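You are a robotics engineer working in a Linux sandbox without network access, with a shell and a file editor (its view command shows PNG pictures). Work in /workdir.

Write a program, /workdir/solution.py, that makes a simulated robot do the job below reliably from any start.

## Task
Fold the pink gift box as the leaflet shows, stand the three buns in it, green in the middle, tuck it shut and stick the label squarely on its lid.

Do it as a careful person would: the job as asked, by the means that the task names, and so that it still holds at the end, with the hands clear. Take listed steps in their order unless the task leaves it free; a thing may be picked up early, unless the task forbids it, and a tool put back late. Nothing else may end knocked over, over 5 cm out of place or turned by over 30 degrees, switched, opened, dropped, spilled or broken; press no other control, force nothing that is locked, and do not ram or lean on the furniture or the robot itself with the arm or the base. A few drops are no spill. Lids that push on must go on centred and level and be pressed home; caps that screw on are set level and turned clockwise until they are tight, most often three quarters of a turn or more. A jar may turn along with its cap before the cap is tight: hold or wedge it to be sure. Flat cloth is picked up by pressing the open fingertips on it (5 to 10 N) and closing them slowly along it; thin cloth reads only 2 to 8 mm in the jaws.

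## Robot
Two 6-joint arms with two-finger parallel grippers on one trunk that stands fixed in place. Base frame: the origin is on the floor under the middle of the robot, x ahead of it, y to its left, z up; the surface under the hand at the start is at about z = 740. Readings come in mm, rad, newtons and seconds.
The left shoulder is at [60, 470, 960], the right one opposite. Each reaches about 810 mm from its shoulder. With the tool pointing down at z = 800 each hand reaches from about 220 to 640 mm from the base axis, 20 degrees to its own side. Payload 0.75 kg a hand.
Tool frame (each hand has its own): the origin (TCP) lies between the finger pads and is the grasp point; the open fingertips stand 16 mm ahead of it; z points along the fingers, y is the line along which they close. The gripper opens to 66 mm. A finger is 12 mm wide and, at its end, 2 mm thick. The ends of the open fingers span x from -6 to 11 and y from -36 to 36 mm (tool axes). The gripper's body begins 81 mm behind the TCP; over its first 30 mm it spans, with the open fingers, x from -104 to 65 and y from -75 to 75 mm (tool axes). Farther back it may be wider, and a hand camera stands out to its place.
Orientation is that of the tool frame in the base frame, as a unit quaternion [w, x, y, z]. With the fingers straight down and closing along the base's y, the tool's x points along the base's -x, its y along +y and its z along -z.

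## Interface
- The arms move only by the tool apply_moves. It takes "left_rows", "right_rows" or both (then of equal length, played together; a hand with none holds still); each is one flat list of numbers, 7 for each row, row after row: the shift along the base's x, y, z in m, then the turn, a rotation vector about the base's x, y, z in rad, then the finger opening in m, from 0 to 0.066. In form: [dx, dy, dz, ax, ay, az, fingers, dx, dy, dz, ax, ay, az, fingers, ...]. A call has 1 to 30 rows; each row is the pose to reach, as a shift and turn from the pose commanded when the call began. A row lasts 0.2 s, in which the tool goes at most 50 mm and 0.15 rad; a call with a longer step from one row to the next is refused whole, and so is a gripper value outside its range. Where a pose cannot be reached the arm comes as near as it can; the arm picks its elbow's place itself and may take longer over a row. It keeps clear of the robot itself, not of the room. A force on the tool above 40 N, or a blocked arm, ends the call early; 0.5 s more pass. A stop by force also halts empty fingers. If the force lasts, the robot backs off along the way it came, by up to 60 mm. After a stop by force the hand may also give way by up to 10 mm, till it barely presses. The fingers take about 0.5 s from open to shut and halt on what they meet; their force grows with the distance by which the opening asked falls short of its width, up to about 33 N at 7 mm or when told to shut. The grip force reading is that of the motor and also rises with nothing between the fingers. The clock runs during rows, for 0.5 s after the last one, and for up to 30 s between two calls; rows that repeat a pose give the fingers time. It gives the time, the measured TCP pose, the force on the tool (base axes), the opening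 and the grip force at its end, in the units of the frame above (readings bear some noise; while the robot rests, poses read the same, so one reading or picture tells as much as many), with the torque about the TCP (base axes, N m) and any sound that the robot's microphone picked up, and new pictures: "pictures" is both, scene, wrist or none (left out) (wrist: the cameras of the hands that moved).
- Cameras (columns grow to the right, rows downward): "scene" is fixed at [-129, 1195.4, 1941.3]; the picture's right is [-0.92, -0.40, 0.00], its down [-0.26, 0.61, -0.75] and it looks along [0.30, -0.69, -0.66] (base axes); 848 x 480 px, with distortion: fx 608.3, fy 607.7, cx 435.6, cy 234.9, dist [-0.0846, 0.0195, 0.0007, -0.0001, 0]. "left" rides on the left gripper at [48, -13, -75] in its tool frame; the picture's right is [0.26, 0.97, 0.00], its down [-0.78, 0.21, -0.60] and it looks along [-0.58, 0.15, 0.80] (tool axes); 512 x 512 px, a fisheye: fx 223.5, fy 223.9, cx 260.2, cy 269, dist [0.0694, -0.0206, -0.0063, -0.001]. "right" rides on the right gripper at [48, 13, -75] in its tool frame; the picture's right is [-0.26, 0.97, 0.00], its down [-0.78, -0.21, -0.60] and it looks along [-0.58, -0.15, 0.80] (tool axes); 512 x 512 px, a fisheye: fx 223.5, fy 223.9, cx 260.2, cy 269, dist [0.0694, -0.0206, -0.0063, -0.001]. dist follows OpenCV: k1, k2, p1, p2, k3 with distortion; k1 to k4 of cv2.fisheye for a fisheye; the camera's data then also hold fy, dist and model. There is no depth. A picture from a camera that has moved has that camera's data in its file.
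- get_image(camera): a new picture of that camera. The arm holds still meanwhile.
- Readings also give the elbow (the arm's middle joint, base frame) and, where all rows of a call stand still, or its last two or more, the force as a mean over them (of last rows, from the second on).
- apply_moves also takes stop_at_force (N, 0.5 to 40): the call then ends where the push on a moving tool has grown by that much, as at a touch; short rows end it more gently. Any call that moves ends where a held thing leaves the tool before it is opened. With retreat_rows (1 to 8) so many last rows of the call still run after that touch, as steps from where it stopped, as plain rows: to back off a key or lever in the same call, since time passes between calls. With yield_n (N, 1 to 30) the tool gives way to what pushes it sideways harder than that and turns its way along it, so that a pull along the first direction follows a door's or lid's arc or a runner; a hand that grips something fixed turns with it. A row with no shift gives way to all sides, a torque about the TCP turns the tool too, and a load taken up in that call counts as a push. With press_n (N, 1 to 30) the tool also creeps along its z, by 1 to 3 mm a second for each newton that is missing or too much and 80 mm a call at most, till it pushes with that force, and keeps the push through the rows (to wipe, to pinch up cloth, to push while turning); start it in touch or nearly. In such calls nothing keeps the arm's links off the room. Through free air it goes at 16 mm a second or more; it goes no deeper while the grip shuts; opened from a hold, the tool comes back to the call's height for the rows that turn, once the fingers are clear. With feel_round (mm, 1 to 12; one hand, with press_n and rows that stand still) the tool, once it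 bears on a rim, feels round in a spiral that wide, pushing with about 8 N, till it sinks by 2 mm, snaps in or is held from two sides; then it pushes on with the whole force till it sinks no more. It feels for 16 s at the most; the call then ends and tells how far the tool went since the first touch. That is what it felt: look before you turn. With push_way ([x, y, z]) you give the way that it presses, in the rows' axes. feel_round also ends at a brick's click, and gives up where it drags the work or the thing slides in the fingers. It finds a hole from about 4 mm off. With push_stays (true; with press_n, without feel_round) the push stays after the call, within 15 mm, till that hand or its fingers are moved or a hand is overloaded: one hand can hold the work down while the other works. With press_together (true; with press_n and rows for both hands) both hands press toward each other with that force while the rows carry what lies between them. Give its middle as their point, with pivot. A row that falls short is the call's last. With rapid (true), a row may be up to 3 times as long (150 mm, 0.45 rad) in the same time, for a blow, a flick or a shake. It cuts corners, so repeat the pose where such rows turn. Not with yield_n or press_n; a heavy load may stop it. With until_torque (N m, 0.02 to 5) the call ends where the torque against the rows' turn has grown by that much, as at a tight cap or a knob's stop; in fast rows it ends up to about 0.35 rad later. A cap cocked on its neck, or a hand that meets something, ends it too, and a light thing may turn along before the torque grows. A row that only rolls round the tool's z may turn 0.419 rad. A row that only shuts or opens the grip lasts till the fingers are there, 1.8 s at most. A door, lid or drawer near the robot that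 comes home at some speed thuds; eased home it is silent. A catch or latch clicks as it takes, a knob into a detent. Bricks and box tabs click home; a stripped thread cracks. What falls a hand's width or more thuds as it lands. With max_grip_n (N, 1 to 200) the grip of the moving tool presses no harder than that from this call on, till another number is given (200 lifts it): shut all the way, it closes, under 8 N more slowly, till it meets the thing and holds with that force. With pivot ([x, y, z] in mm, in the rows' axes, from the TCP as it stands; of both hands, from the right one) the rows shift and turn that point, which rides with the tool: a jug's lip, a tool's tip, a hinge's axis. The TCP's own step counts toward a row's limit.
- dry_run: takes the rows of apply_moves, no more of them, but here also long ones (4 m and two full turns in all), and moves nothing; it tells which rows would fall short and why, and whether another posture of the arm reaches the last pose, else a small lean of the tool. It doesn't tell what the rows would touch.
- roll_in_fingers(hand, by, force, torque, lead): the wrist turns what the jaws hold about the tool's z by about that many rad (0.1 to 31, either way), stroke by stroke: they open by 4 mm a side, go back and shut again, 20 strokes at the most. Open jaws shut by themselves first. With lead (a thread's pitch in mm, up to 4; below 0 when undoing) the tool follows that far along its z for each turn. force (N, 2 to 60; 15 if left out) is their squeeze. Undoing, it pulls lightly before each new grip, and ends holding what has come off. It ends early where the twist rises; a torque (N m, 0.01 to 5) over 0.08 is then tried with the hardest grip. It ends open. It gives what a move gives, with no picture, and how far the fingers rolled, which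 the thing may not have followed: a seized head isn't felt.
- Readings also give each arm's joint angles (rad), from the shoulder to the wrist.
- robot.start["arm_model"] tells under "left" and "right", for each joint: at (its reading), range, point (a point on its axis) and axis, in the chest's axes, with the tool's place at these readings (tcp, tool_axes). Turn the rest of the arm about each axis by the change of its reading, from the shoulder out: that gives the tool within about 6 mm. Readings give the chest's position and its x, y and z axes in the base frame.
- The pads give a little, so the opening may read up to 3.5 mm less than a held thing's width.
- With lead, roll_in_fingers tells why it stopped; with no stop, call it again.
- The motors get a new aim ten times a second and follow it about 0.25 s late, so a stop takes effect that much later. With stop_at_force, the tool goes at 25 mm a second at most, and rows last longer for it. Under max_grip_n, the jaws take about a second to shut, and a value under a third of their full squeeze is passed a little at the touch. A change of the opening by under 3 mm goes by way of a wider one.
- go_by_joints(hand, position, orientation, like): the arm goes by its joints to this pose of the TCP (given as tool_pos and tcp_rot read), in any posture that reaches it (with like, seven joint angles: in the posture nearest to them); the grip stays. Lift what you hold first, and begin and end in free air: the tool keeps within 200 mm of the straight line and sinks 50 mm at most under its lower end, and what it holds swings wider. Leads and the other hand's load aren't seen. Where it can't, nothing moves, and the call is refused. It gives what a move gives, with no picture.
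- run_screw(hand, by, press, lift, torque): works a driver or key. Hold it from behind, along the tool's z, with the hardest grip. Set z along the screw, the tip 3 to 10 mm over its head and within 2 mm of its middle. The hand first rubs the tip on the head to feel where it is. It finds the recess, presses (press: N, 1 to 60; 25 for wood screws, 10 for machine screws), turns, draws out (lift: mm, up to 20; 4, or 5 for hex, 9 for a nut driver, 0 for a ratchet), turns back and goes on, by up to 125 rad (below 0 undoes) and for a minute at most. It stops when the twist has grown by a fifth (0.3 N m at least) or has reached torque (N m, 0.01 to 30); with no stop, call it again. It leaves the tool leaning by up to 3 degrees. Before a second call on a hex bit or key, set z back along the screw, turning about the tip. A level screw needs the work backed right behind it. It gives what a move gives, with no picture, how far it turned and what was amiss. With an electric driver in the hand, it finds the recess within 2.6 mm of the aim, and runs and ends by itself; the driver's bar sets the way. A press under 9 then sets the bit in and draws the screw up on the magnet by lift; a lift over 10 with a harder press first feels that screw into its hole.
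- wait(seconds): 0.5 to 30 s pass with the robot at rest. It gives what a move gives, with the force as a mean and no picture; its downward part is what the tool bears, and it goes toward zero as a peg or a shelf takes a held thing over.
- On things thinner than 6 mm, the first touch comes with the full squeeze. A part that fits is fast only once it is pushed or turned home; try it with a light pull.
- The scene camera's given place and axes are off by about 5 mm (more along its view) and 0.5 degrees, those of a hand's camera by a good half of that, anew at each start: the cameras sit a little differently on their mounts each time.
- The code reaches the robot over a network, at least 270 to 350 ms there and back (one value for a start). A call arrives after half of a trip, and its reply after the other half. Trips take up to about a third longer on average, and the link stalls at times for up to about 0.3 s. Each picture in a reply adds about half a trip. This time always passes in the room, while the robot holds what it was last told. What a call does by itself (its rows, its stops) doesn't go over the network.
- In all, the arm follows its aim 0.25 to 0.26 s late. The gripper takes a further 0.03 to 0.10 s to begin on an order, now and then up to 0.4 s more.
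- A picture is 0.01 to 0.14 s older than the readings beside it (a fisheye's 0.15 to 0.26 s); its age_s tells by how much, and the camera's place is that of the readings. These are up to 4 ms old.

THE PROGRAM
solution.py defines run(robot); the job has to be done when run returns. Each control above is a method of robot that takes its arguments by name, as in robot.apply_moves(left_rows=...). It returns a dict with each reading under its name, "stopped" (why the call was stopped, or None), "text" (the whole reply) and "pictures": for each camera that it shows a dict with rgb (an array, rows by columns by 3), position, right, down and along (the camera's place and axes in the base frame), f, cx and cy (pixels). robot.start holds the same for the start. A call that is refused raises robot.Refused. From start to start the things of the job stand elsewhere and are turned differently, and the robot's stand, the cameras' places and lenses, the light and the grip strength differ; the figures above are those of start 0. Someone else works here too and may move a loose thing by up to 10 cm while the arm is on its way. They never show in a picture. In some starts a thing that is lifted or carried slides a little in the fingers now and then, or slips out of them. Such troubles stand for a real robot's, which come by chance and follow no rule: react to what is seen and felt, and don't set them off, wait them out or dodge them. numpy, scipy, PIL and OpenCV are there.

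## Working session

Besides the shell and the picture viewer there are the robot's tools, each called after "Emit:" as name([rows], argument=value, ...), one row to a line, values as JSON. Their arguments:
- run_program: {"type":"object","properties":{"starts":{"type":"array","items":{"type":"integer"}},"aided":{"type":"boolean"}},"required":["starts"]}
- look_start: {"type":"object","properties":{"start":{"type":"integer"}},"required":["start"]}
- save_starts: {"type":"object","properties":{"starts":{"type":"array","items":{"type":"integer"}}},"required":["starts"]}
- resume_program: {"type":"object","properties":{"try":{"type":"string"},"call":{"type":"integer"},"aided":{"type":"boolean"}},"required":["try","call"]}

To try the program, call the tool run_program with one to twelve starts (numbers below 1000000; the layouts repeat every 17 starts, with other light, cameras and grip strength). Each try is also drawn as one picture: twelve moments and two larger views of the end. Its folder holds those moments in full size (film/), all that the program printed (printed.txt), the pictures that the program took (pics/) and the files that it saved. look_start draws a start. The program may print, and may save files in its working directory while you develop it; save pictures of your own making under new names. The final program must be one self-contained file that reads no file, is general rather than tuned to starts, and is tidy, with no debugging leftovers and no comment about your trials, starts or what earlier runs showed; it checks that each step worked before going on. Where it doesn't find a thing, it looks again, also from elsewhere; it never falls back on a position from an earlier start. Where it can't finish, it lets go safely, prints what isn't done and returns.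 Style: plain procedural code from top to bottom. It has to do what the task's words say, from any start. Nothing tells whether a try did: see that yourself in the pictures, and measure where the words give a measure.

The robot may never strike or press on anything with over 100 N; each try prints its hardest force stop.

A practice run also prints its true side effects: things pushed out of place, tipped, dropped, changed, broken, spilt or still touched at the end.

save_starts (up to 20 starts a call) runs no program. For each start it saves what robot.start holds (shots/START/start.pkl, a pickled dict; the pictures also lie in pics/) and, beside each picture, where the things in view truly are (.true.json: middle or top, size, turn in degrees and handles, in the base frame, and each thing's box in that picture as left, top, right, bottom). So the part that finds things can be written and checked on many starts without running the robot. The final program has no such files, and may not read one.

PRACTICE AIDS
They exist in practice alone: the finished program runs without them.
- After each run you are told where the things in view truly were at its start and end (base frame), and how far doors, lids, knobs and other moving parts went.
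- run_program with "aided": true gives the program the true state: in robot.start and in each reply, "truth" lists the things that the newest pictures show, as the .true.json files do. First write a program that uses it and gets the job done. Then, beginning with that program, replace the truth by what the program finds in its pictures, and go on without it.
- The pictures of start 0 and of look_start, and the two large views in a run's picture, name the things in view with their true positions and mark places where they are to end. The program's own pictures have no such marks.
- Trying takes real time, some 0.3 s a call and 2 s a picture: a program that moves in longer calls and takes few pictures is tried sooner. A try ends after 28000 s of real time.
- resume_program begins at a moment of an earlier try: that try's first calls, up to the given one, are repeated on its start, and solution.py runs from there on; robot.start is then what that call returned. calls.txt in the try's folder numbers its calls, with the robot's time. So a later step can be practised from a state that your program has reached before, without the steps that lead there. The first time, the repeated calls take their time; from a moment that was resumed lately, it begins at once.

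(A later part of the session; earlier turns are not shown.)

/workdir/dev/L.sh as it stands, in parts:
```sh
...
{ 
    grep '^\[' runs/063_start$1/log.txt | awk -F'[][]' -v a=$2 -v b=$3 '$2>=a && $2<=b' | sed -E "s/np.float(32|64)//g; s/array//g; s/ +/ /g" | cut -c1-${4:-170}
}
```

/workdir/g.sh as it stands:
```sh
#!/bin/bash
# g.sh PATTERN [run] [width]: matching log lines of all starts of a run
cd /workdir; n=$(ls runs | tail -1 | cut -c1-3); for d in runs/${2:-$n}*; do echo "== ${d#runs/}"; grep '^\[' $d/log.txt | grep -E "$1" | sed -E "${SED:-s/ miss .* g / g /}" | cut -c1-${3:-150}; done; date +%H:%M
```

Emit:
run_program(starts=[5,10,11,14,17,18,26,29], aided=true)

```text
start 5: the program ran to its end; ended at 290 s after 148 calls; force stops 0; side effects: none; picture: runs/066_start5/film.png
truly, at the start (base frame, mm): pink gift box middle [374.0, 48.0, 741.0], turned -112.0 degrees; purple cased bun middle [246.0, 246.0, 759.0], turned -75.0 degrees; green cased bun middle [367.0, 338.0, 759.0], turned -13.0 degrees; purple cased bun middle [580.0, 270.0, 759.0], turned 32.0 degrees; order label middle [368.0, -387.0, 815.0], turned -87.0 degrees; pink gift box right outer wall middle [325.0, -76.0, 741.0], turned to -0.0 degrees (shut 90.0, open 0.0); pink gift box right wall top middle [314.0, -106.0, 741.0], turned to -0.0 degrees (shut 90.0, open 0.0); pink gift box right back ear middle [403.0, -95.0, 741.0], turned to 0.0 degrees (shut 90.0, open 0.0); pink gift box right front ear middle [256.0, -37.0, 741.0], turned to -0.0 degrees (shut 90.0, open 0.0); pink gift box right inner wall middle [302.0, -135.0, 741.0], turned to -0.0 degrees (shut 90.0, open 0.0); pink gift box left inner wall middle [446.0, 230.0, 741.0], turned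 to -0.0 degrees (shut 90.0, open 0.0); pink gift box back wall middle [449.0, 18.0, 741.0], turned to -0.0 degrees (shut 90.0, open 0.0); pink gift box front wall middle [299.0, 77.0, 741.0], turned to 0.0 degrees (shut 90.0, open 0.0); pink gift box left wall top middle [435.0, 201.0, 741.0], turned to -0.0 degrees (shut 90.0, open 0.0); pink gift box right lid wing middle [481.0, -116.0, 741.0], turned to 0.0 degrees (shut 90.0, open 0.0); pink gift box left front ear middle [345.0, 191.0, 741.0], turned to -0.0 degrees (shut 90.0, open 0.0)
truly, at the end (base frame, mm): pink gift box middle [374.0, 48.0, 741.0], turned -112.0 degrees; purple cased bun middle [246.0, 246.0, 759.0], turned -75.0 degrees; green cased bun middle [367.0, 338.0, 759.0], turned -13.0 degrees; purple cased bun middle [443.0, 353.0, 761.0], turned -48.0 degrees; order label middle [368.0, -387.0, 815.0], turned -87.0 degrees; label feeder middle [416.0, -384.0, 777.0], turned -87.0 degrees; pink gift box left front ear middle [345.0, 191.0, 741.0], turned to -0.0 degrees (shut 90.0, open 0.0); pink gift box left inner wall middle [446.0, 230.0, 741.0], turned to -0.0 degrees (shut 90.0, open 0.0); pink gift box left wall top middle [435.0, 201.0, 741.0], turned to -0.0 degrees (shut 90.0, open 0.0); pink gift box left outer wall middle [423.0, 171.0, 741.0], turned to -0.0 degrees (shut 90.0, open 0.0); pink gift box right inner wall middle [302.0, -135.0, 741.0], turned to -0.0 degrees (shut 90.0, open 0.0); pink gift box right wall top middle [314.0, -106.0, 741.0], turned to -0.0 degrees (shut 90.0, open 0.0); pink gift box front wall middle [299.0, 77.0, 741.0], turned to 0.0 degrees (shut 90.0, open 0.0); pink gift box right back ear middle [403.0, -95.0, 741.0], turned to 0.0 degrees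 (shut 90.0, open 0.0); pink gift box right outer wall middle [325.0, -76.0, 741.0], turned to -0.0 degrees (shut 90.0, open 0.0); pink gift box left back ear middle [493.0, 133.0, 741.0], turned to 0.0 degrees (shut 90.0, open 0.0)
truly, parts that move: pink gift box right outer wall turns from 90 (shut) to 0 (open) degrees: -0 at the start, -0 to -0 on the way, -0 at the end; pink gift box right wall top turns from 90 (shut) to 0 (open) degrees: -0 at the start, -0 to -0 on the way, -0 at the end; pink gift box right back ear turns from 90 (shut) to 0 (open) degrees: 0 at the start, 0 to 0 on the way, 0 at the end; pink gift box right front ear turns from 90 (shut) to 0 (open) degrees: -0 at the start, -0 to -0 on the way, -0 at the end; pink gift box right inner wall turns from 90 (shut) to 0 (open) degrees: -0 at the start, -0 to -0 on the way, -0 at the end; pink gift box left inner wall turns from 90 (shut) to 0 (open) degrees: -0 at the start, -0 to -0 on the way, -0 at the end; pink gift box back wall turns from 90 (shut) to 0 (open) degrees: -0 at the start, -0 to -0 on the way, -0 at the end; pink gift box front wall turns from 90 (shut) to 0 (open) degrees: 0 at the start, 0 to 0 on the way, 0 at the end
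NOT DONE clear

start 10: the program ran to its end; ended at 1247 s after 513 calls; force stops 0; side effects: none; picture: runs/066_start10/film.png
truly, at the start (base frame, mm): pink gift box middle [363.0, 11.0, 741.0], turned -58.0 degrees; purple cased bun middle [266.0, 315.0, 759.0], turned -114.0 degrees; green cased bun middle [395.0, 295.0, 759.0], turned -13.0 degrees; purple cased bun middle [519.0, 283.0, 759.0], turned 43.0 degrees; order label middle [502.0, -403.0, 815.0], turned -58.0 degrees; pink gift box right front ear middle [361.0, -135.0, 741.0], turned to -0.0 degrees (shut 90.0, open 0.0); pink gift box front wall middle [295.0, -32.0, 741.0], turned to 0.0 degrees (shut 90.0, open 0.0); pink gift box right outer wall middle [433.0, -101.0, 741.0], turned to -0.0 degrees (shut 90.0, open 0.0); pink gift box right wall top middle [451.0, -128.0, 741.0], turned to -0.0 degrees (shut 90.0, open 0.0); pink gift box right inner wall middle [468.0, -155.0, 741.0], turned to -0.0 degrees (shut 90.0, open 0.0); pink gift box right back ear middle [495.0, -50.0, 741.0], turned to 0.0 degrees (shut 90.0, open 0.0); pink gift box back wall middle [431.0, 54.0, 741.0], turned to -0.0 degrees (shut 90.0, open 0.0); pink gift box left front ear middle [230.0, 72.0, 741.0], turned to -0.0 degrees (shut 90.0, open 0.0); pink gift box left lid wing middle [437.0, 192.0, 741.0], turned to 0.0 degrees (shut 90.0, open 0.0); pink gift box left outer wall middle [292.0, 123.0, 741.0], turned to -0.0 degrees (shut 90.0, open 0.0); pink gift box right lid wing middle [558.0, 1.0, 741.0], turned to 0.0 degrees (shut 90.0, open 0.0)
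truly, at the end (base frame, mm): order label middle [360.0, -38.0, 799.0], turned -71.0 degrees; label feeder middle [543.0, -377.0, 777.0], turned -58.0 degrees; pink gift box right wall top middle [378.0, -97.0, 800.0], turned to 82.3 degrees (shut 90.0, open 0.0); pink gift box right front ear middle [348.0, -107.0, 771.0], turned to 89.4 degrees (shut 90.0, open 0.0); pink gift box left wall top middle [313.0, 93.0, 799.0], turned to 92.8 degrees (shut 90.0, open 0.0); pink gift box right outer wall middle [379.0, -100.0, 771.0], turned to 89.6 degrees (shut 90.0, open 0.0); pink gift box right inner wall middle [376.0, -93.0, 772.0], turned to 96.9 degrees (shut 90.0, open 0.0); pink gift box left outer wall middle [311.0, 96.0, 771.0], turned to 89.5 degrees (shut 90.0, open 0.0); pink gift box right lid wing middle [376.0, -89.0, 776.0], turned to 90.1 degrees (shut 90.0, open 0.0); pink gift box left inner wall middle [314.0, 89.0, 771.0], turned to 86.5 degrees (shut 90.0, open 0.0); pink gift box front wall middle [294.0, -19.0, 770.0], turned to 86.1 degrees (shut 90.0, open 0.0); pink gift box tuck flap middle [299.0, -18.0, 769.0], turned to 88.0 degrees (shut 90.0, open 0.0); pink gift box lid middle [345.0, -2.0, 797.0], turned to 91.5 degrees (shut 90.0, open 0.0); pink gift box back wall middle [393.0, 15.0, 771.0], turned to 91.2 degrees (shut 90.0, open 0.0)
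truly, parts that move: pink gift box right front ear turns from 90 (shut) to 0 (open) degrees: -0 at the start, -32.1 to 139.3 on the way, 89.4 at the end; pink gift box front wall turns from 90 (shut) to 0 (open) degrees: 0 at the start, 0 to 149.6 on the way, 86.1 at the end; pink gift box right outer wall turns from 90 (shut) to 0 (open) degrees: -0 at the start, -0.8 to 92 on the way, 89.6 at the end; pink gift box right wall top turns from 90 (shut) to 0 (open) degrees: -0 at the start, -0 to 97.7 on the way, 82.3 at the end; pink gift box right inner wall turns from 90 (shut) to 0 (open) degrees: -0 at the start, -0 to 106.9 on the way, 96.9 at the end; pink gift box right back ear turns from 90 (shut) to 0 (open) degrees: 0 at the start, -5.4 to 133.8 on the way, 89.5 at the end; pink gift box back wall turns from 90 (shut) to 0 (open) degrees: -0 at the start, -0 to 143.7 on the way, 91.2 at the end; pink gift box left front ear turns from 90 (shut) to 0 (open) degrees: -0 at the start, -32.1 to 145.8 on the way, 89.4 at the end
NOT DONE label

start 11: the program ran to its end; ended at 1179 s after 496 calls; force stops 0; side effects: none; picture: runs/066_start11/film.png
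truly, at the start (base frame, mm): pink gift box middle [353.0, -25.0, 741.0], turned -116.0 degrees; purple cased bun middle [320.0, 222.0, 759.0], turned -67.0 degrees; green cased bun middle [539.0, 208.0, 759.0], turned -63.0 degrees; purple cased bun middle [427.0, 380.0, 759.0], turned 7.0 degrees; order label middle [294.0, -323.0, 815.0], turned -107.0 degrees; pink gift box back wall middle [425.0, -60.0, 741.0], turned to -0.0 degrees (shut 90.0, open 0.0); pink gift box right outer wall middle [295.0, -144.0, 741.0], turned to -0.0 degrees (shut 90.0, open 0.0); pink gift box front wall middle [280.0, 10.0, 741.0], turned to 0.0 degrees (shut 90.0, open 0.0); pink gift box right back ear middle [371.0, -169.0, 741.0], turned to 0.0 degrees (shut 90.0, open 0.0); pink gift box right front ear middle [228.0, -100.0, 741.0], turned to -0.0 degrees (shut 90.0, open 0.0); pink gift box right wall top middle [281.0, -173.0, 741.0], turned to -0.0 degrees (shut 90.0, open 0.0); pink gift box left inner wall middle [438.0, 152.0, 741.0], turned to -0.0 degrees (shut 90.0, open 0.0); pink gift box left wall top middle [425.0, 124.0, 741.0], turned to -0.0 degrees (shut 90.0, open 0.0); pink gift box lid middle [496.0, -94.0, 741.0], turned to -0.0 degrees (shut 90.0, open 0.0); pink gift box right inner wall middle [267.0, -201.0, 741.0], turned to -0.0 degrees (shut 90.0, open 0.0); pink gift box left front ear middle [335.0, 120.0, 741.0], turned to -0.0 degrees (shut 90.0, open 0.0)
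truly, at the end (base frame, mm): order label middle [364.0, -45.0, 799.0], turned -75.0 degrees; label feeder middle [340.0, -338.0, 777.0], turned -107.0 degrees; pink gift box right wall top middle [377.0, -104.0, 799.0], turned to 92.5 degrees (shut 90.0, open 0.0); pink gift box right front ear middle [346.0, -113.0, 771.0], turned to 89.4 degrees (shut 90.0, open 0.0); pink gift box left wall top middle [321.0, 89.0, 800.0], turned to 87.4 degrees (shut 90.0, open 0.0); pink gift box right outer wall middle [378.0, -107.0, 771.0], turned to 89.5 degrees (shut 90.0, open 0.0); pink gift box right inner wall middle [376.0, -100.0, 771.0], turned to 86.8 degrees (shut 90.0, open 0.0); pink gift box left outer wall middle [320.0, 92.0, 771.0], turned to 89.5 degrees (shut 90.0, open 0.0); pink gift box right lid wing middle [376.0, -96.0, 776.0], turned to 89.7 degrees (shut 90.0, open 0.0); pink gift box front wall middle [297.0, -23.0, 770.0], turned to 84.9 degrees (shut 90.0, open 0.0); pink gift box tuck flap middle [302.0, -21.0, 769.0], turned to 87.8 degrees (shut 90.0, open 0.0); pink gift box lid middle [350.0, -7.0, 797.0], turned to 91.6 degrees (shut 90.0, open 0.0); pink gift box back wall middle [398.0, 6.0, 771.0], turned to 91.0 degrees (shut 90.0, open 0.0)
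truly, parts that move: pink gift box back wall turns from 90 (shut) to 0 (open) degrees: -0 at the start, -0.1 to 144.4 on the way, 91 at the end; pink gift box right outer wall turns from 90 (shut) to 0 (open) degrees: -0 at the start, -0.3 to 92.6 on the way, 89.5 at the end; pink gift box front wall turns from 90 (shut) to 0 (open) degrees: 0 at the start, 0 to 148.3 on the way, 84.9 at the end; pink gift box right back ear turns from 90 (shut) to 0 (open) degrees: 0 at the start, -7.2 to 131.8 on the way, 89.4 at the end; pink gift box right front ear turns from 90 (shut) to 0 (open) degrees: -0 at the start, -27.8 to 141.4 on the way, 89.4 at the end; pink gift box right wall top turns from 90 (shut) to 0 (open) degrees: -0 at the start, -0 to 98 on the way, 92.5 at the end; pink gift box left inner wall turns from 90 (shut) to 0 (open) degrees: -0 at the start, -0 to 108.2 on the way, 91.9 at the end; pink gift box left wall top turns from 90 (shut) to 0 (open) degrees: -0 at the start, -0.3 to 88.8 on the way, 87.4 at the end
NOT DONE label

start 14: the program ran to its end; ended at 1158 s after 477 calls; force stops 0; side effects: order label is still touched; picture: runs/066_start14/film.png
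truly, at the start (base frame, mm): pink gift box middle [381.0, -13.0, 741.0], turned -84.0 degrees; purple cased bun middle [249.0, 345.0, 759.0], turned -76.0 degrees; green cased bun middle [286.0, 241.0, 759.0], turned -73.0 degrees; purple cased bun middle [504.0, 379.0, 759.0], turned -22.0 degrees; order label middle [528.0, -334.0, 815.0], turned -82.0 degrees; pink gift box front wall middle [302.0, -21.0, 741.0], turned to 0.0 degrees (shut 90.0, open 0.0); pink gift box right front ear middle [316.0, -143.0, 741.0], turned to -0.0 degrees (shut 90.0, open 0.0); pink gift box right outer wall middle [396.0, -144.0, 741.0], turned to -0.0 degrees (shut 90.0, open 0.0); pink gift box back wall middle [461.0, -4.0, 741.0], turned to -0.0 degrees (shut 90.0, open 0.0); pink gift box right wall top middle [400.0, -176.0, 741.0], turned to -0.0 degrees (shut 90.0, open 0.0); pink gift box right back ear middle [473.0, -125.0, 741.0], turned to 0.0 degrees (shut 90.0, open 0.0); pink gift box left front ear middle [289.0, 100.0, 741.0], turned to -0.0 degrees (shut 90.0, open 0.0); pink gift box right inner wall middle [403.0, -208.0, 741.0], turned to -0.0 degrees (shut 90.0, open 0.0); pink gift box left outer wall middle [367.0, 119.0, 741.0], turned to -0.0 degrees (shut 90.0, open 0.0); pink gift box left inner wall middle [359.0, 183.0, 741.0], turned to -0.0 degrees (shut 90.0, open 0.0); pink gift box left wall top middle [363.0, 151.0, 741.0], turned to -0.0 degrees (shut 90.0, open 0.0)
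truly, at the end (base frame, mm): pink gift box middle [347.0, -6.0, 741.0], turned -73.0 degrees; order label middle [556.0, -329.0, 913.0], turned -81.0 degrees; label feeder middle [576.0, -327.0, 777.0], turned -82.0 degrees; pink gift box right wall top middle [376.0, -102.0, 800.0], turned to 86.7 degrees (shut 90.0, open 0.0); pink gift box right outer wall middle [377.0, -105.0, 771.0], turned to 89.5 degrees (shut 90.0, open 0.0); pink gift box right inner wall middle [375.0, -98.0, 772.0], turned to 92.6 degrees (shut 90.0, open 0.0); pink gift box right lid wing middle [375.0, -94.0, 776.0], turned to 89.0 degrees (shut 90.0, open 0.0); pink gift box right front ear middle [346.0, -111.0, 771.0], turned to 89.4 degrees (shut 90.0, open 0.0); pink gift box left wall top middle [318.0, 90.0, 800.0], turned to 89.5 degrees (shut 90.0, open 0.0); pink gift box left outer wall middle [317.0, 93.0, 771.0], turned to 89.5 degrees (shut 90.0, open 0.0); pink gift box left inner wall middle [319.0, 86.0, 771.0], turned to 89.8 degrees (shut 90.0, open 0.0); pink gift box left lid wing middle [321.0, 83.0, 776.0], turned to 88.9 degrees (shut 90.0, open 0.0); pink gift box left front ear middle [288.0, 81.0, 771.0], turned to 89.4 degrees (shut 90.0, open 0.0); pen pot middle [788.0, -520.0, 789.0], turned -90.0 degrees; pink gift box lid middle [347.0, -6.0, 797.0], turned to 91.3 degrees (shut 90.0, open 0.0); pink gift box back wall middle [396.0, 9.0, 771.0], turned to 91.3 degrees (shut 90.0, open 0.0)
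truly, parts that move: pink gift box front wall turns from 90 (shut) to 0 (open) degrees: 0 at the start, 0 to 148.7 on the way, 85.8 at the end; pink gift box right front ear turns from 90 (shut) to 0 (open) degrees: -0 at the start, -28.6 to 139.4 on the way, 89.4 at the end; pink gift box right outer wall turns from 90 (shut) to 0 (open) degrees: -0 at the start, -2.2 to 92 on the way, 89.5 at the end; pink gift box back wall turns from 90 (shut) to 0 (open) degrees: -0 at the start, -0.1 to 143.7 on the way, 91.3 at the end; pink gift box right wall top turns from 90 (shut) to 0 (open) degrees: -0 at the start, -0 to 95.8 on the way, 86.7 at the end; pink gift box right back ear turns from 90 (shut) to 0 (open) degrees: 0 at the start, -5.4 to 134.5 on the way, 89.4 at the end; pink gift box left front ear turns from 90 (shut) to 0 (open) degrees: -0 at the start, -28.6 to 142.5 on the way, 89.4 at the end; pink gift box right inner wall turns from 90 (shut) to 0 (open) degrees: -0 at the start, -0 to 99.6 on the way, 92.6 at the end
NOT DONE label
_answer:53 < call:67 < call:2145 < flip_wrist:380 < travel:364 < park:635 < back_off:2087 < steps:2237 < dev:2257 < run:2167 Refused('it found no way there; nothing moved')

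start 17: the program ran to its end; ended at 1173 s after 493 calls; force stops 0; side effects: none; picture: runs/066_start17/film.png
truly, at the start (base frame, mm): pink gift box middle [342.0, -40.0, 741.0], turned -113.0 degrees; purple cased bun middle [303.0, 330.0, 759.0], turned -105.0 degrees; green cased bun middle [411.0, 261.0, 759.0], turned -5.0 degrees; purple cased bun middle [585.0, 212.0, 759.0], turned 42.0 degrees; order label middle [467.0, -349.0, 815.0], turned -113.0 degrees; pink gift box left inner wall middle [420.0, 140.0, 741.0], turned to -0.0 degrees (shut 90.0, open 0.0); pink gift box left wall top middle [407.0, 112.0, 741.0], turned to -0.0 degrees (shut 90.0, open 0.0); pink gift box right front ear middle [221.0, -121.0, 741.0], turned to -0.0 degrees (shut 90.0, open 0.0); pink gift box right outer wall middle [289.0, -161.0, 741.0], turned to -0.0 degrees (shut 90.0, open 0.0); pink gift box front wall middle [268.0, -8.0, 741.0], turned to 0.0 degrees (shut 90.0, open 0.0); pink gift box left front ear middle [318.0, 104.0, 741.0], turned to -0.0 degrees (shut 90.0, open 0.0); pink gift box right wall top middle [276.0, -191.0, 741.0], turned to -0.0 degrees (shut 90.0, open 0.0); pink gift box left outer wall middle [394.0, 82.0, 741.0], turned to -0.0 degrees (shut 90.0, open 0.0); pink gift box right inner wall middle [264.0, -220.0, 741.0], turned to -0.0 degrees (shut 90.0, open 0.0); pink gift box right back ear middle [366.0, -183.0, 741.0], turned to 0.0 degrees (shut 90.0, open 0.0); pink gift box back wall middle [416.0, -72.0, 741.0], turned to -0.0 degrees (shut 90.0, open 0.0)
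truly, at the end (base frame, mm): order label middle [370.0, -60.0, 799.0], turned -72.0 degrees; label feeder middle [511.0, -367.0, 777.0], turned -113.0 degrees; pink gift box right wall top middle [384.0, -118.0, 800.0], turned to 85.5 degrees (shut 90.0, open 0.0); pink gift box right front ear middle [355.0, -128.0, 770.0], turned to 89.4 degrees (shut 90.0, open 0.0); pink gift box right outer wall middle [385.0, -122.0, 771.0], turned to 89.5 degrees (shut 90.0, open 0.0); pink gift box right inner wall middle [383.0, -115.0, 772.0], turned to 93.7 degrees (shut 90.0, open 0.0); pink gift box right lid wing middle [382.0, -111.0, 776.0], turned to 89.0 degrees (shut 90.0, open 0.0); pink gift box left wall top middle [321.0, 72.0, 799.0], turned to 94.5 degrees (shut 90.0, open 0.0); pink gift box left outer wall middle [320.0, 75.0, 771.0], turned to 89.5 degrees (shut 90.0, open 0.0); pink gift box left inner wall middle [322.0, 68.0, 771.0], turned to 84.8 degrees (shut 90.0, open 0.0); pink gift box front wall middle [302.0, -40.0, 770.0], turned to 86.4 degrees (shut 90.0, open 0.0); pink gift box tuck flap middle [306.0, -39.0, 769.0], turned to 88.1 degrees (shut 90.0, open 0.0); pink gift box lid middle [352.0, -23.0, 797.0], turned to 91.3 degrees (shut 90.0, open 0.0); pink gift box back wall middle [400.0, -7.0, 771.0], turned to 91.3 degrees (shut 90.0, open 0.0)
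truly, parts that move: pink gift box left inner wall turns from 90 (shut) to 0 (open) degrees: -0 at the start, -0 to 109.4 on the way, 84.8 at the end; pink gift box left wall top turns from 90 (shut) to 0 (open) degrees: -0 at the start, -0.5 to 97.7 on the way, 94.5 at the end; pink gift box right front ear turns from 90 (shut) to 0 (open) degrees: -0 at the start, -31 to 141.6 on the way, 89.4 at the end; pink gift box right outer wall turns from 90 (shut) to 0 (open) degrees: -0 at the start, -0.2 to 92.8 on the way, 89.5 at the end; pink gift box front wall turns from 90 (shut) to 0 (open) degrees: 0 at the start, 0 to 149.3 on the way, 86.4 at the end; pink gift box left front ear turns from 90 (shut) to 0 (open) degrees: -0 at the start, -31 to 143.2 on the way, 89.4 at the end; pink gift box right wall top turns from 90 (shut) to 0 (open) degrees: -0 at the start, -0 to 98 on the way, 85.5 at the end; pink gift box left outer wall turns from 90 (shut) to 0 (open) degrees: -0 at the start, -0.1 to 90.4 on the way, 89.5 at the end
NOT DONE label

start 18: the program ran to its end; ended at 872 s after 324 calls; force stops 0; side effects: none; picture: runs/066_start18/film.png
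truly, at the start (base frame, mm): pink gift box middle [357.0, -48.0, 741.0], turned -89.0 degrees; purple cased bun middle [260.0, 358.0, 759.0], turned -86.0 degrees; green cased bun middle [447.0, 227.0, 759.0], turned -66.0 degrees; purple cased bun middle [426.0, 346.0, 759.0], turned 41.0 degrees; order label middle [495.0, -322.0, 815.0], turned -100.0 degrees; pink gift box front wall middle [277.0, -50.0, 741.0], turned to 0.0 degrees (shut 90.0, open 0.0); pink gift box right outer wall middle [360.0, -181.0, 741.0], turned to -0.0 degrees (shut 90.0, open 0.0); pink gift box back wall middle [438.0, -46.0, 741.0], turned to -0.0 degrees (shut 90.0, open 0.0); pink gift box right front ear middle [281.0, -173.0, 741.0], turned to -0.0 degrees (shut 90.0, open 0.0); pink gift box right back ear middle [439.0, -169.0, 741.0], turned to 0.0 degrees (shut 90.0, open 0.0); pink gift box right wall top middle [361.0, -213.0, 741.0], turned to -0.0 degrees (shut 90.0, open 0.0); pink gift box right inner wall middle [362.0, -245.0, 741.0], turned to -0.0 degrees (shut 90.0, open 0.0); pink gift box left outer wall middle [354.0, 84.0, 741.0], turned to -0.0 degrees (shut 90.0, open 0.0); pink gift box left front ear middle [275.0, 72.0, 741.0], turned to -0.0 degrees (shut 90.0, open 0.0); pink gift box lid middle [516.0, -44.0, 741.0], turned to -0.0 degrees (shut 90.0, open 0.0); pink gift box left back ear middle [433.0, 76.0, 741.0], turned to 0.0 degrees (shut 90.0, open 0.0)
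truly, at the end (base frame, mm): pink gift box middle [358.0, 95.0, 741.0], turned -71.0 degrees; purple cased bun middle [260.0, 358.0, 759.0], turned -86.0 degrees; green cased bun middle [351.0, 345.0, 759.0], turned -65.0 degrees; purple cased bun middle [427.0, 388.0, 759.0], turned 40.0 degrees; order label middle [495.0, -322.0, 815.0], turned -100.0 degrees; pink gift box left lid wing middle [381.0, 223.0, 849.0], turned to 0.8 degrees (shut 90.0, open 0.0); pink gift box left inner wall middle [293.0, 280.0, 742.0], turned to 0.4 degrees (shut 90.0, open 0.0); pink gift box left back ear middle [369.0, 228.0, 769.0], turned to -0.1 degrees (shut 90.0, open 0.0); pink gift box left wall top middle [304.0, 250.0, 742.0], turned to 0.3 degrees (shut 90.0, open 0.0); pink gift box left front ear middle [264.0, 191.0, 769.0], turned to -13.5 degrees (shut 90.0, open 0.0); pink gift box left outer wall middle [314.0, 220.0, 742.0], turned to 0.2 degrees (shut 90.0, open 0.0); pink gift box tuck flap middle [427.0, 119.0, 923.0], turned to -0.0 degrees (shut 90.0, open 0.0); pink gift box lid middle [419.0, 116.0, 849.0], turned to -0.1 degrees (shut 90.0, open 0.0); label feeder middle [542.0, -331.0, 777.0], turned -100.0 degrees; pink gift box back wall middle [410.0, 113.0, 770.0], turned to 83.4 degrees (shut 90.0, open 0.0); pink gift box front wall middle [309.0, 77.0, 770.0], turned to 88.3 degrees (shut 90.0, open 0.0)
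truly, parts that move: pink gift box front wall turns from 90 (shut) to 0 (open) degrees: 0 at the start, 0 to 149.2 on the way, 88.3 at the end; pink gift box right outer wall turns from 90 (shut) to 0 (open) degrees: -0 at the start, -0.6 to 91 on the way, 47 at the end; pink gift box back wall turns from 90 (shut) to 0 (open) degrees: -0 at the start, -0.1 to 143.4 on the way, 83.4 at the end; pink gift box right front ear turns from 90 (shut) to 0 (open) degrees: -0 at the start, -30.5 to 144.1 on the way, 84.7 at the end; pink gift box right back ear turns from 90 (shut) to 0 (open) degrees: 0 at the start, -3.5 to 133.3 on the way, 79.8 at the end; pink gift box right wall top turns from 90 (shut) to 0 (open) degrees: -0 at the start, -0 to 62.2 on the way, 34.1 at the end; pink gift box right inner wall turns from 90 (shut) to 0 (open) degrees: -0 at the start, -0 to 134.5 on the way, 72.1 at the end; pink gift box left outer wall turns from 90 (shut) to 0 (open) degrees: -0 at the start, -0 to 2.9 on the way, 0.2 at the end
NOT DONE right

start 26: the program ran to its end; ended at 868 s after 324 calls; force stops 1, the hardest at 53 N; side effects: none; picture: runs/066_start26/film.png
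truly, at the start (base frame, mm): pink gift box middle [351.0, 5.0, 741.0], turned -90.0 degrees; purple cased bun middle [291.0, 362.0, 759.0], turned -103.0 degrees; green cased bun middle [383.0, 335.0, 759.0], turned -61.0 degrees; purple cased bun middle [547.0, 235.0, 759.0], turned 18.0 degrees; order label middle [438.0, -392.0, 815.0], turned -74.0 degrees; pink gift box right outer wall middle [351.0, -127.0, 741.0], turned to -0.0 degrees (shut 90.0, open 0.0); pink gift box right front ear middle [272.0, -117.0, 741.0], turned to -0.0 degrees (shut 90.0, open 0.0); pink gift box right wall top middle [351.0, -160.0, 741.0], turned to -0.0 degrees (shut 90.0, open 0.0); pink gift box right back ear middle [430.0, -117.0, 741.0], turned to 0.0 degrees (shut 90.0, open 0.0); pink gift box front wall middle [271.0, 5.0, 741.0], turned to 0.0 degrees (shut 90.0, open 0.0); pink gift box right inner wall middle [351.0, -191.0, 741.0], turned to -0.0 degrees (shut 90.0, open 0.0); pink gift box back wall middle [432.0, 5.0, 741.0], turned to -0.0 degrees (shut 90.0, open 0.0); pink gift box right lid wing middle [511.0, -108.0, 741.0], turned to 0.0 degrees (shut 90.0, open 0.0); pink gift box left inner wall middle [351.0, 202.0, 741.0], turned to -0.0 degrees (shut 90.0, open 0.0); pink gift box lid middle [510.0, 5.0, 741.0], turned to -0.0 degrees (shut 90.0, open 0.0); pink gift box left wall top middle [351.0, 170.0, 741.0], turned to -0.0 degrees (shut 90.0, open 0.0)
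truly, at the end (base frame, mm): pink gift box middle [393.0, -185.0, 741.0], turned -74.0 degrees; purple cased bun middle [291.0, 362.0, 759.0], turned -103.0 degrees; green cased bun middle [383.0, 335.0, 759.0], turned -61.0 degrees; purple cased bun middle [551.0, 398.0, 759.0], turned 26.0 degrees; order label middle [438.0, -392.0, 815.0], turned -74.0 degrees; pink gift box right wall top middle [420.0, -281.0, 800.0], turned to 87.2 degrees (shut 90.0, open 0.0); pink gift box right lid wing middle [474.0, -280.0, 850.0], turned to 0.6 degrees (shut 90.0, open 0.0); pink gift box right front ear middle [390.0, -290.0, 771.0], turned to 89.4 degrees (shut 90.0, open 0.0); pink gift box right inner wall middle [419.0, -278.0, 772.0], turned to 92.1 degrees (shut 90.0, open 0.0); pink gift box tuck flap middle [444.0, -171.0, 925.0], turned to -0.0 degrees (shut 90.0, open 0.0); label feeder middle [484.0, -379.0, 777.0], turned -74.0 degrees; pink gift box front wall middle [341.0, -199.0, 770.0], turned to 85.8 degrees (shut 90.0, open 0.0); pink gift box lid middle [443.0, -171.0, 849.0], turned to -0.2 degrees (shut 90.0, open 0.0); pink gift box back wall middle [443.0, -171.0, 771.0], turned to 89.6 degrees (shut 90.0, open 0.0); pink gift box left wall top middle [366.0, -88.0, 800.0], turned to 84.1 degrees (shut 90.0, open 0.0); pink gift box left front ear middle [336.0, -97.0, 771.0], turned to 89.4 degrees (shut 90.0, open 0.0)
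truly, parts that move: pink gift box right outer wall turns from 90 (shut) to 0 (open) degrees: -0 at the start, -0.2 to 92.4 on the way, 89.5 at the end; pink gift box right front ear turns from 90 (shut) to 0 (open) degrees: -0 at the start, -30.5 to 142.3 on the way, 89.4 at the end; pink gift box right wall top turns from 90 (shut) to 0 (open) degrees: -0 at the start, -0 to 98 on the way, 87.2 at the end; pink gift box right back ear turns from 90 (shut) to 0 (open) degrees: 0 at the start, -5.2 to 132.1 on the way, 89.4 at the end; pink gift box front wall turns from 90 (shut) to 0 (open) degrees: 0 at the start, 0 to 149.2 on the way, 85.8 at the end; pink gift box right inner wall turns from 90 (shut) to 0 (open) degrees: -0 at the start, -0 to 103.3 on the way, 92.1 at the end; pink gift box back wall turns from 90 (shut) to 0 (open) degrees: -0 at the start, -0 to 143.5 on the way, 89.6 at the end; pink gift box right lid wing turns from 90 (shut) to 0 (open) degrees: 0 at the start, 0 to 0.9 on the way, 0.6 at the end
NOT DONE buns

start 29: the program ran to its end; ended at 1123 s after 464 calls; force stops 0; side effects: none; picture: runs/066_start29/film.png
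truly, at the start (base frame, mm): pink gift box middle [348.0, 46.0, 741.0], turned -92.0 degrees; purple cased bun middle [249.0, 354.0, 759.0], turned -103.0 degrees; green cased bun middle [384.0, 368.0, 759.0], turned -31.0 degrees; purple cased bun middle [484.0, 258.0, 759.0], turned 42.0 degrees; order label middle [466.0, -341.0, 815.0], turned -102.0 degrees; pink gift box left inner wall middle [355.0, 243.0, 741.0], turned to -0.0 degrees (shut 90.0, open 0.0); pink gift box left wall top middle [354.0, 211.0, 741.0], turned to -0.0 degrees (shut 90.0, open 0.0); pink gift box left outer wall middle [353.0, 179.0, 741.0], turned to -0.0 degrees (shut 90.0, open 0.0); pink gift box left front ear middle [273.0, 172.0, 741.0], turned to -0.0 degrees (shut 90.0, open 0.0); pink gift box right front ear middle [264.0, -73.0, 741.0], turned to -0.0 degrees (shut 90.0, open 0.0); pink gift box front wall middle [268.0, 49.0, 741.0], turned to 0.0 degrees (shut 90.0, open 0.0); pink gift box left back ear middle [431.0, 166.0, 741.0], turned to 0.0 degrees (shut 90.0, open 0.0); pink gift box right outer wall middle [343.0, -86.0, 741.0], turned to -0.0 degrees (shut 90.0, open 0.0); pink gift box right wall top middle [342.0, -118.0, 741.0], turned to -0.0 degrees (shut 90.0, open 0.0); pink gift box right inner wall middle [341.0, -150.0, 741.0], turned to -0.0 degrees (shut 90.0, open 0.0); pink gift box right back ear middle [422.0, -79.0, 741.0], turned to 0.0 degrees (shut 90.0, open 0.0)
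truly, at the end (base frame, mm): order label middle [352.0, -28.0, 799.0], turned -75.0 degrees; label feeder middle [513.0, -350.0, 777.0], turned -102.0 degrees; pink gift box left wall top middle [313.0, 106.0, 799.0], turned to 91.6 degrees (shut 90.0, open 0.0); pink gift box right wall top middle [365.0, -87.0, 800.0], turned to 86.1 degrees (shut 90.0, open 0.0); pink gift box left outer wall middle [312.0, 110.0, 771.0], turned to 89.5 degrees (shut 90.0, open 0.0); pink gift box right front ear middle [335.0, -95.0, 771.0], turned to 89.4 degrees (shut 90.0, open 0.0); pink gift box left lid wing middle [316.0, 99.0, 776.0], turned to 88.9 degrees (shut 90.0, open 0.0); pink gift box left inner wall middle [314.0, 103.0, 771.0], turned to 87.7 degrees (shut 90.0, open 0.0); pink gift box left front ear middle [283.0, 98.0, 771.0], turned to 89.4 degrees (shut 90.0, open 0.0); pink gift box right outer wall middle [366.0, -90.0, 771.0], turned to 89.5 degrees (shut 90.0, open 0.0); pink gift box right inner wall middle [364.0, -84.0, 772.0], turned to 93.2 degrees (shut 90.0, open 0.0); pink gift box right lid wing middle [364.0, -79.0, 776.0], turned to 89.6 degrees (shut 90.0, open 0.0); pink gift box lid middle [340.0, 10.0, 797.0], turned to 91.7 degrees (shut 90.0, open 0.0); pink gift box front wall middle [287.0, -4.0, 770.0], turned to 85.0 degrees (shut 90.0, open 0.0); pink gift box tuck flap middle [292.0, -3.0, 769.0], turned to 87.7 degrees (shut 90.0, open 0.0); pink gift box back wall middle [388.0, 23.0, 771.0], turned to 91.0 degrees (shut 90.0, open 0.0)
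truly, parts that move: pink gift box left inner wall turns from 90 (shut) to 0 (open) degrees: -0 at the start, -0 to 109 on the way, 87.7 at the end; pink gift box left wall top turns from 90 (shut) to 0 (open) degrees: -0 at the start, -0 to 97.8 on the way, 91.6 at the end; pink gift box left outer wall turns from 90 (shut) to 0 (open) degrees: -0 at the start, -0.1 to 90.4 on the way, 89.5 at the end; pink gift box left front ear turns from 90 (shut) to 0 (open) degrees: -0 at the start, -30.8 to 143.3 on the way, 89.4 at the end; pink gift box right front ear turns from 90 (shut) to 0 (open) degrees: -0 at the start, -30.8 to 139 on the way, 89.4 at the end; pink gift box front wall turns from 90 (shut) to 0 (open) degrees: 0 at the start, 0 to 149.3 on the way, 85 at the end; pink gift box left back ear turns from 90 (shut) to 0 (open) degrees: 0 at the start, -17.8 to 142.2 on the way, 89.4 at the end; pink gift box right outer wall turns from 90 (shut) to 0 (open) degrees: -0 at the start, -0.2 to 91.4 on the way, 89.5 at the end
```

```bash
cd /workdir && ./g.sh 'Trouble|\] end|NOT DONE|Error' "" 130 | sed -E "s/np.float(32|64)//g; s/array//g; s/ +/ /g"
```

```text
== 066_start10
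[303] Trouble: the arm stopped: stopped in row 6 (left hand): the held thing left the tool; the commanded pose is now the measured
[308] Trouble: a bun has slipped from the fingers
[456] Trouble: the left hand cannot work at [391. -35. 820.]
[466] Trouble: the left hand cannot work at [389. -37. 820.]
[476] Trouble: the left hand cannot work at [389. -38. 820.]
[486] Trouble: the left hand cannot work at [389. -37. 820.]
[496] Trouble: the left hand cannot work at [389. -37. 820.]
[506] Trouble: the left hand cannot work at [389. -37. 820.]
[506] NOT DONE label
== 066_start11
[439] Trouble: the left hand cannot work at [388. -35. 820.]
[449] Trouble: the left hand cannot work at [386. -36. 820.]
[459] Trouble: the left hand cannot work at [385. -36. 820.]
[469] Trouble: the left hand cannot work at [386. -36. 820.]
[479] Trouble: the left hand cannot work at [386. -36. 820.]
[489] Trouble: the left hand cannot work at [385. -36. 820.]
[489] NOT DONE label
== 066_start14
[405] Trouble: the label is not between the fingers
[434] Trouble: the label is not between the fingers
[455] Trouble: it found no way there; nothing moved
[460] Trouble: it found no way there; nothing moved
[464] Trouble: it found no way there; nothing moved
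[468] Trouble: it found no way there; nothing moved
[468] NOT DONE label
== 066_start17
[436] Trouble: the left hand cannot work at [396. -51. 820.]
[446] Trouble: the left hand cannot work at [395. -52. 820.]
[456] Trouble: the left hand cannot work at [395. -53. 820.]
[466] Trouble: the left hand cannot work at [395. -53. 820.]
[476] Trouble: the left hand cannot work at [395. -52. 820.]
[486] Trouble: the left hand cannot work at [395. -52. 820.]
[486] NOT DONE label
== 066_start18
[175] Trouble: the right hand cannot work at [ 354. -108. 825.]
[203] Trouble: the right hand cannot work at [373. -75. 824.]
[231] Trouble: the right hand cannot work at [377. -74. 822.]
[259] Trouble: the right hand cannot work at [380. -74. 821.]
[287] Trouble: the right hand cannot work at [389. -62. 820.]
[315] Trouble: the right hand cannot work at [392. -59. 820.]
[315] NOT DONE right
== 066_start26
[255] Trouble: the arm stopped: stopped in row 1 (left hand): the force on the tool passed its limit at 53 N (the readings are fro
[273] Trouble: the left hand cannot work at [360. -85. 830.]
[284] Trouble: the left hand cannot work at [360. -86. 830.]
[295] Trouble: the left hand cannot work at [360. -86. 830.]
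[306] Trouble: the left hand cannot work at [360. -85. 830.]
[317] Trouble: the left hand cannot work at [360. -85. 830.]
[317] NOT DONE buns
== 066_start29
[272] Trouble: a bun is no longer where it was
[457] end [(([ 0.1, -41.6, 59. ]), (-0.003690287145165172), 3, [797.0, 801.0])]
== 066_start5
[15] Trouble: a bun is no longer where it was
[53] Trouble: only 2 of 3 buns are seen standing on the table
[75] Trouble: only 2 of 3 buns are seen standing on the table
[97] Trouble: only 2 of 3 buns are seen standing on the table
[119] Trouble: only 2 of 3 buns are seen standing on the table
[141] Trouble: only 2 of 3 buns are seen standing on the table
[141] NOT DONE clear
08:42
```

```bash
cd /workdir && wc -l src/* && cat src/75_run.py
```

```text
   408 src/10_arm.py
   247 src/20_see.py
   116 src/30_box.py
   261 src/35_fit.py
    77 src/37_spots.py
   452 src/40_fold.py
   173 src/50_buns.py
   174 src/60_lid.py
   145 src/70_label.py
    74 src/75_run.py
   129 src/80_dev.py
  2256 total


# ---------------------------------------------------------------- the job

def survey():
    calibrate()
    survey_label()
    place = W["place"]
    for W["place"] in [vec(372, y, 0) for y in range(45, 96, 5)]:
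        if all(clearance("right", q, W["things"]["feeder"]) > 10
               for point in scoop_path("right") for q in postures("right", point["p"], point["R"])):
            break
    W["first place"], W["place"] = W["place"], place
    print("side y", W["first place"]); tlocate_off()  # DEV


def back_off():
    """Stop pressing, stand a held bun down, let go of the card, and get both hands clear."""
    if holds_bun():
        move("left", pose(np.r_[goal("left")[0][:2], TABLE + 100]))
        stand_bun(*W["bun's place"])
    W.pop("bun's place", None)
    for hand in sorted(HANDS, key=lambda hand: W[hand]["push"][2], reverse=True):
        p, R = goal(hand)
        gap = 0 if has_label(hand) else min(W["reply"][hand + "_finger_gap"] + 14, 66)
        play({hand: [(W[hand]["goal"], width, np.zeros(3)) for width in (W[hand]["gap"], gap)]}, hold=4, max_grip_n=200)
        for way in (40 * UP - 70 * R[:, 2], 90 * UP, 30 * UP):
            try:
                move(hand, pose(p + way), speed=70)
                break
            except Trouble:
                continue
    for hand in HANDS:
        park(hand)


def persist(step):
    """Do a step; when it goes wrong, back off, look at the box afresh and try again. Tells whether it is done."""
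    for attempt in range(6):
        try:
            if attempt:
                back_off()
            if attempt and step is not survey:
                locate(HANDS[attempt == 2], 2)
            step()
            return True
        except (Trouble, W["robot"].Refused) as trouble:
            print("Trouble:", trouble)
    return False


STEPS = (("find the blank and the label", survey),
         ("make room for the folding", clear_buns),
         ("fold the front wall", fold_front_wall),
         ("fold the back wall", fold_back_wall),
         ("fold the right side", lambda: fold_side("right")),
         ("fold the left side", lambda: fold_side("left")),
         ("stand the buns in the box", box_buns),
         ("fold the lid's flap and wings", fold_lid),
         ("tuck the box shut", shut_lid),
         ("stick the label on", stick_label))


def run(robot):
    begin(robot)
    note_cameras()
    for k, (_, step) in enumerate(STEPS):
        if not persist(step):
            print("Not done:", "; ".join(name for name, _ in STEPS[k:]))
            break
    try:
        back_off()
    except (Trouble, robot.Refused) as trouble:
        print("The hands may not be clear:", trouble)
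```

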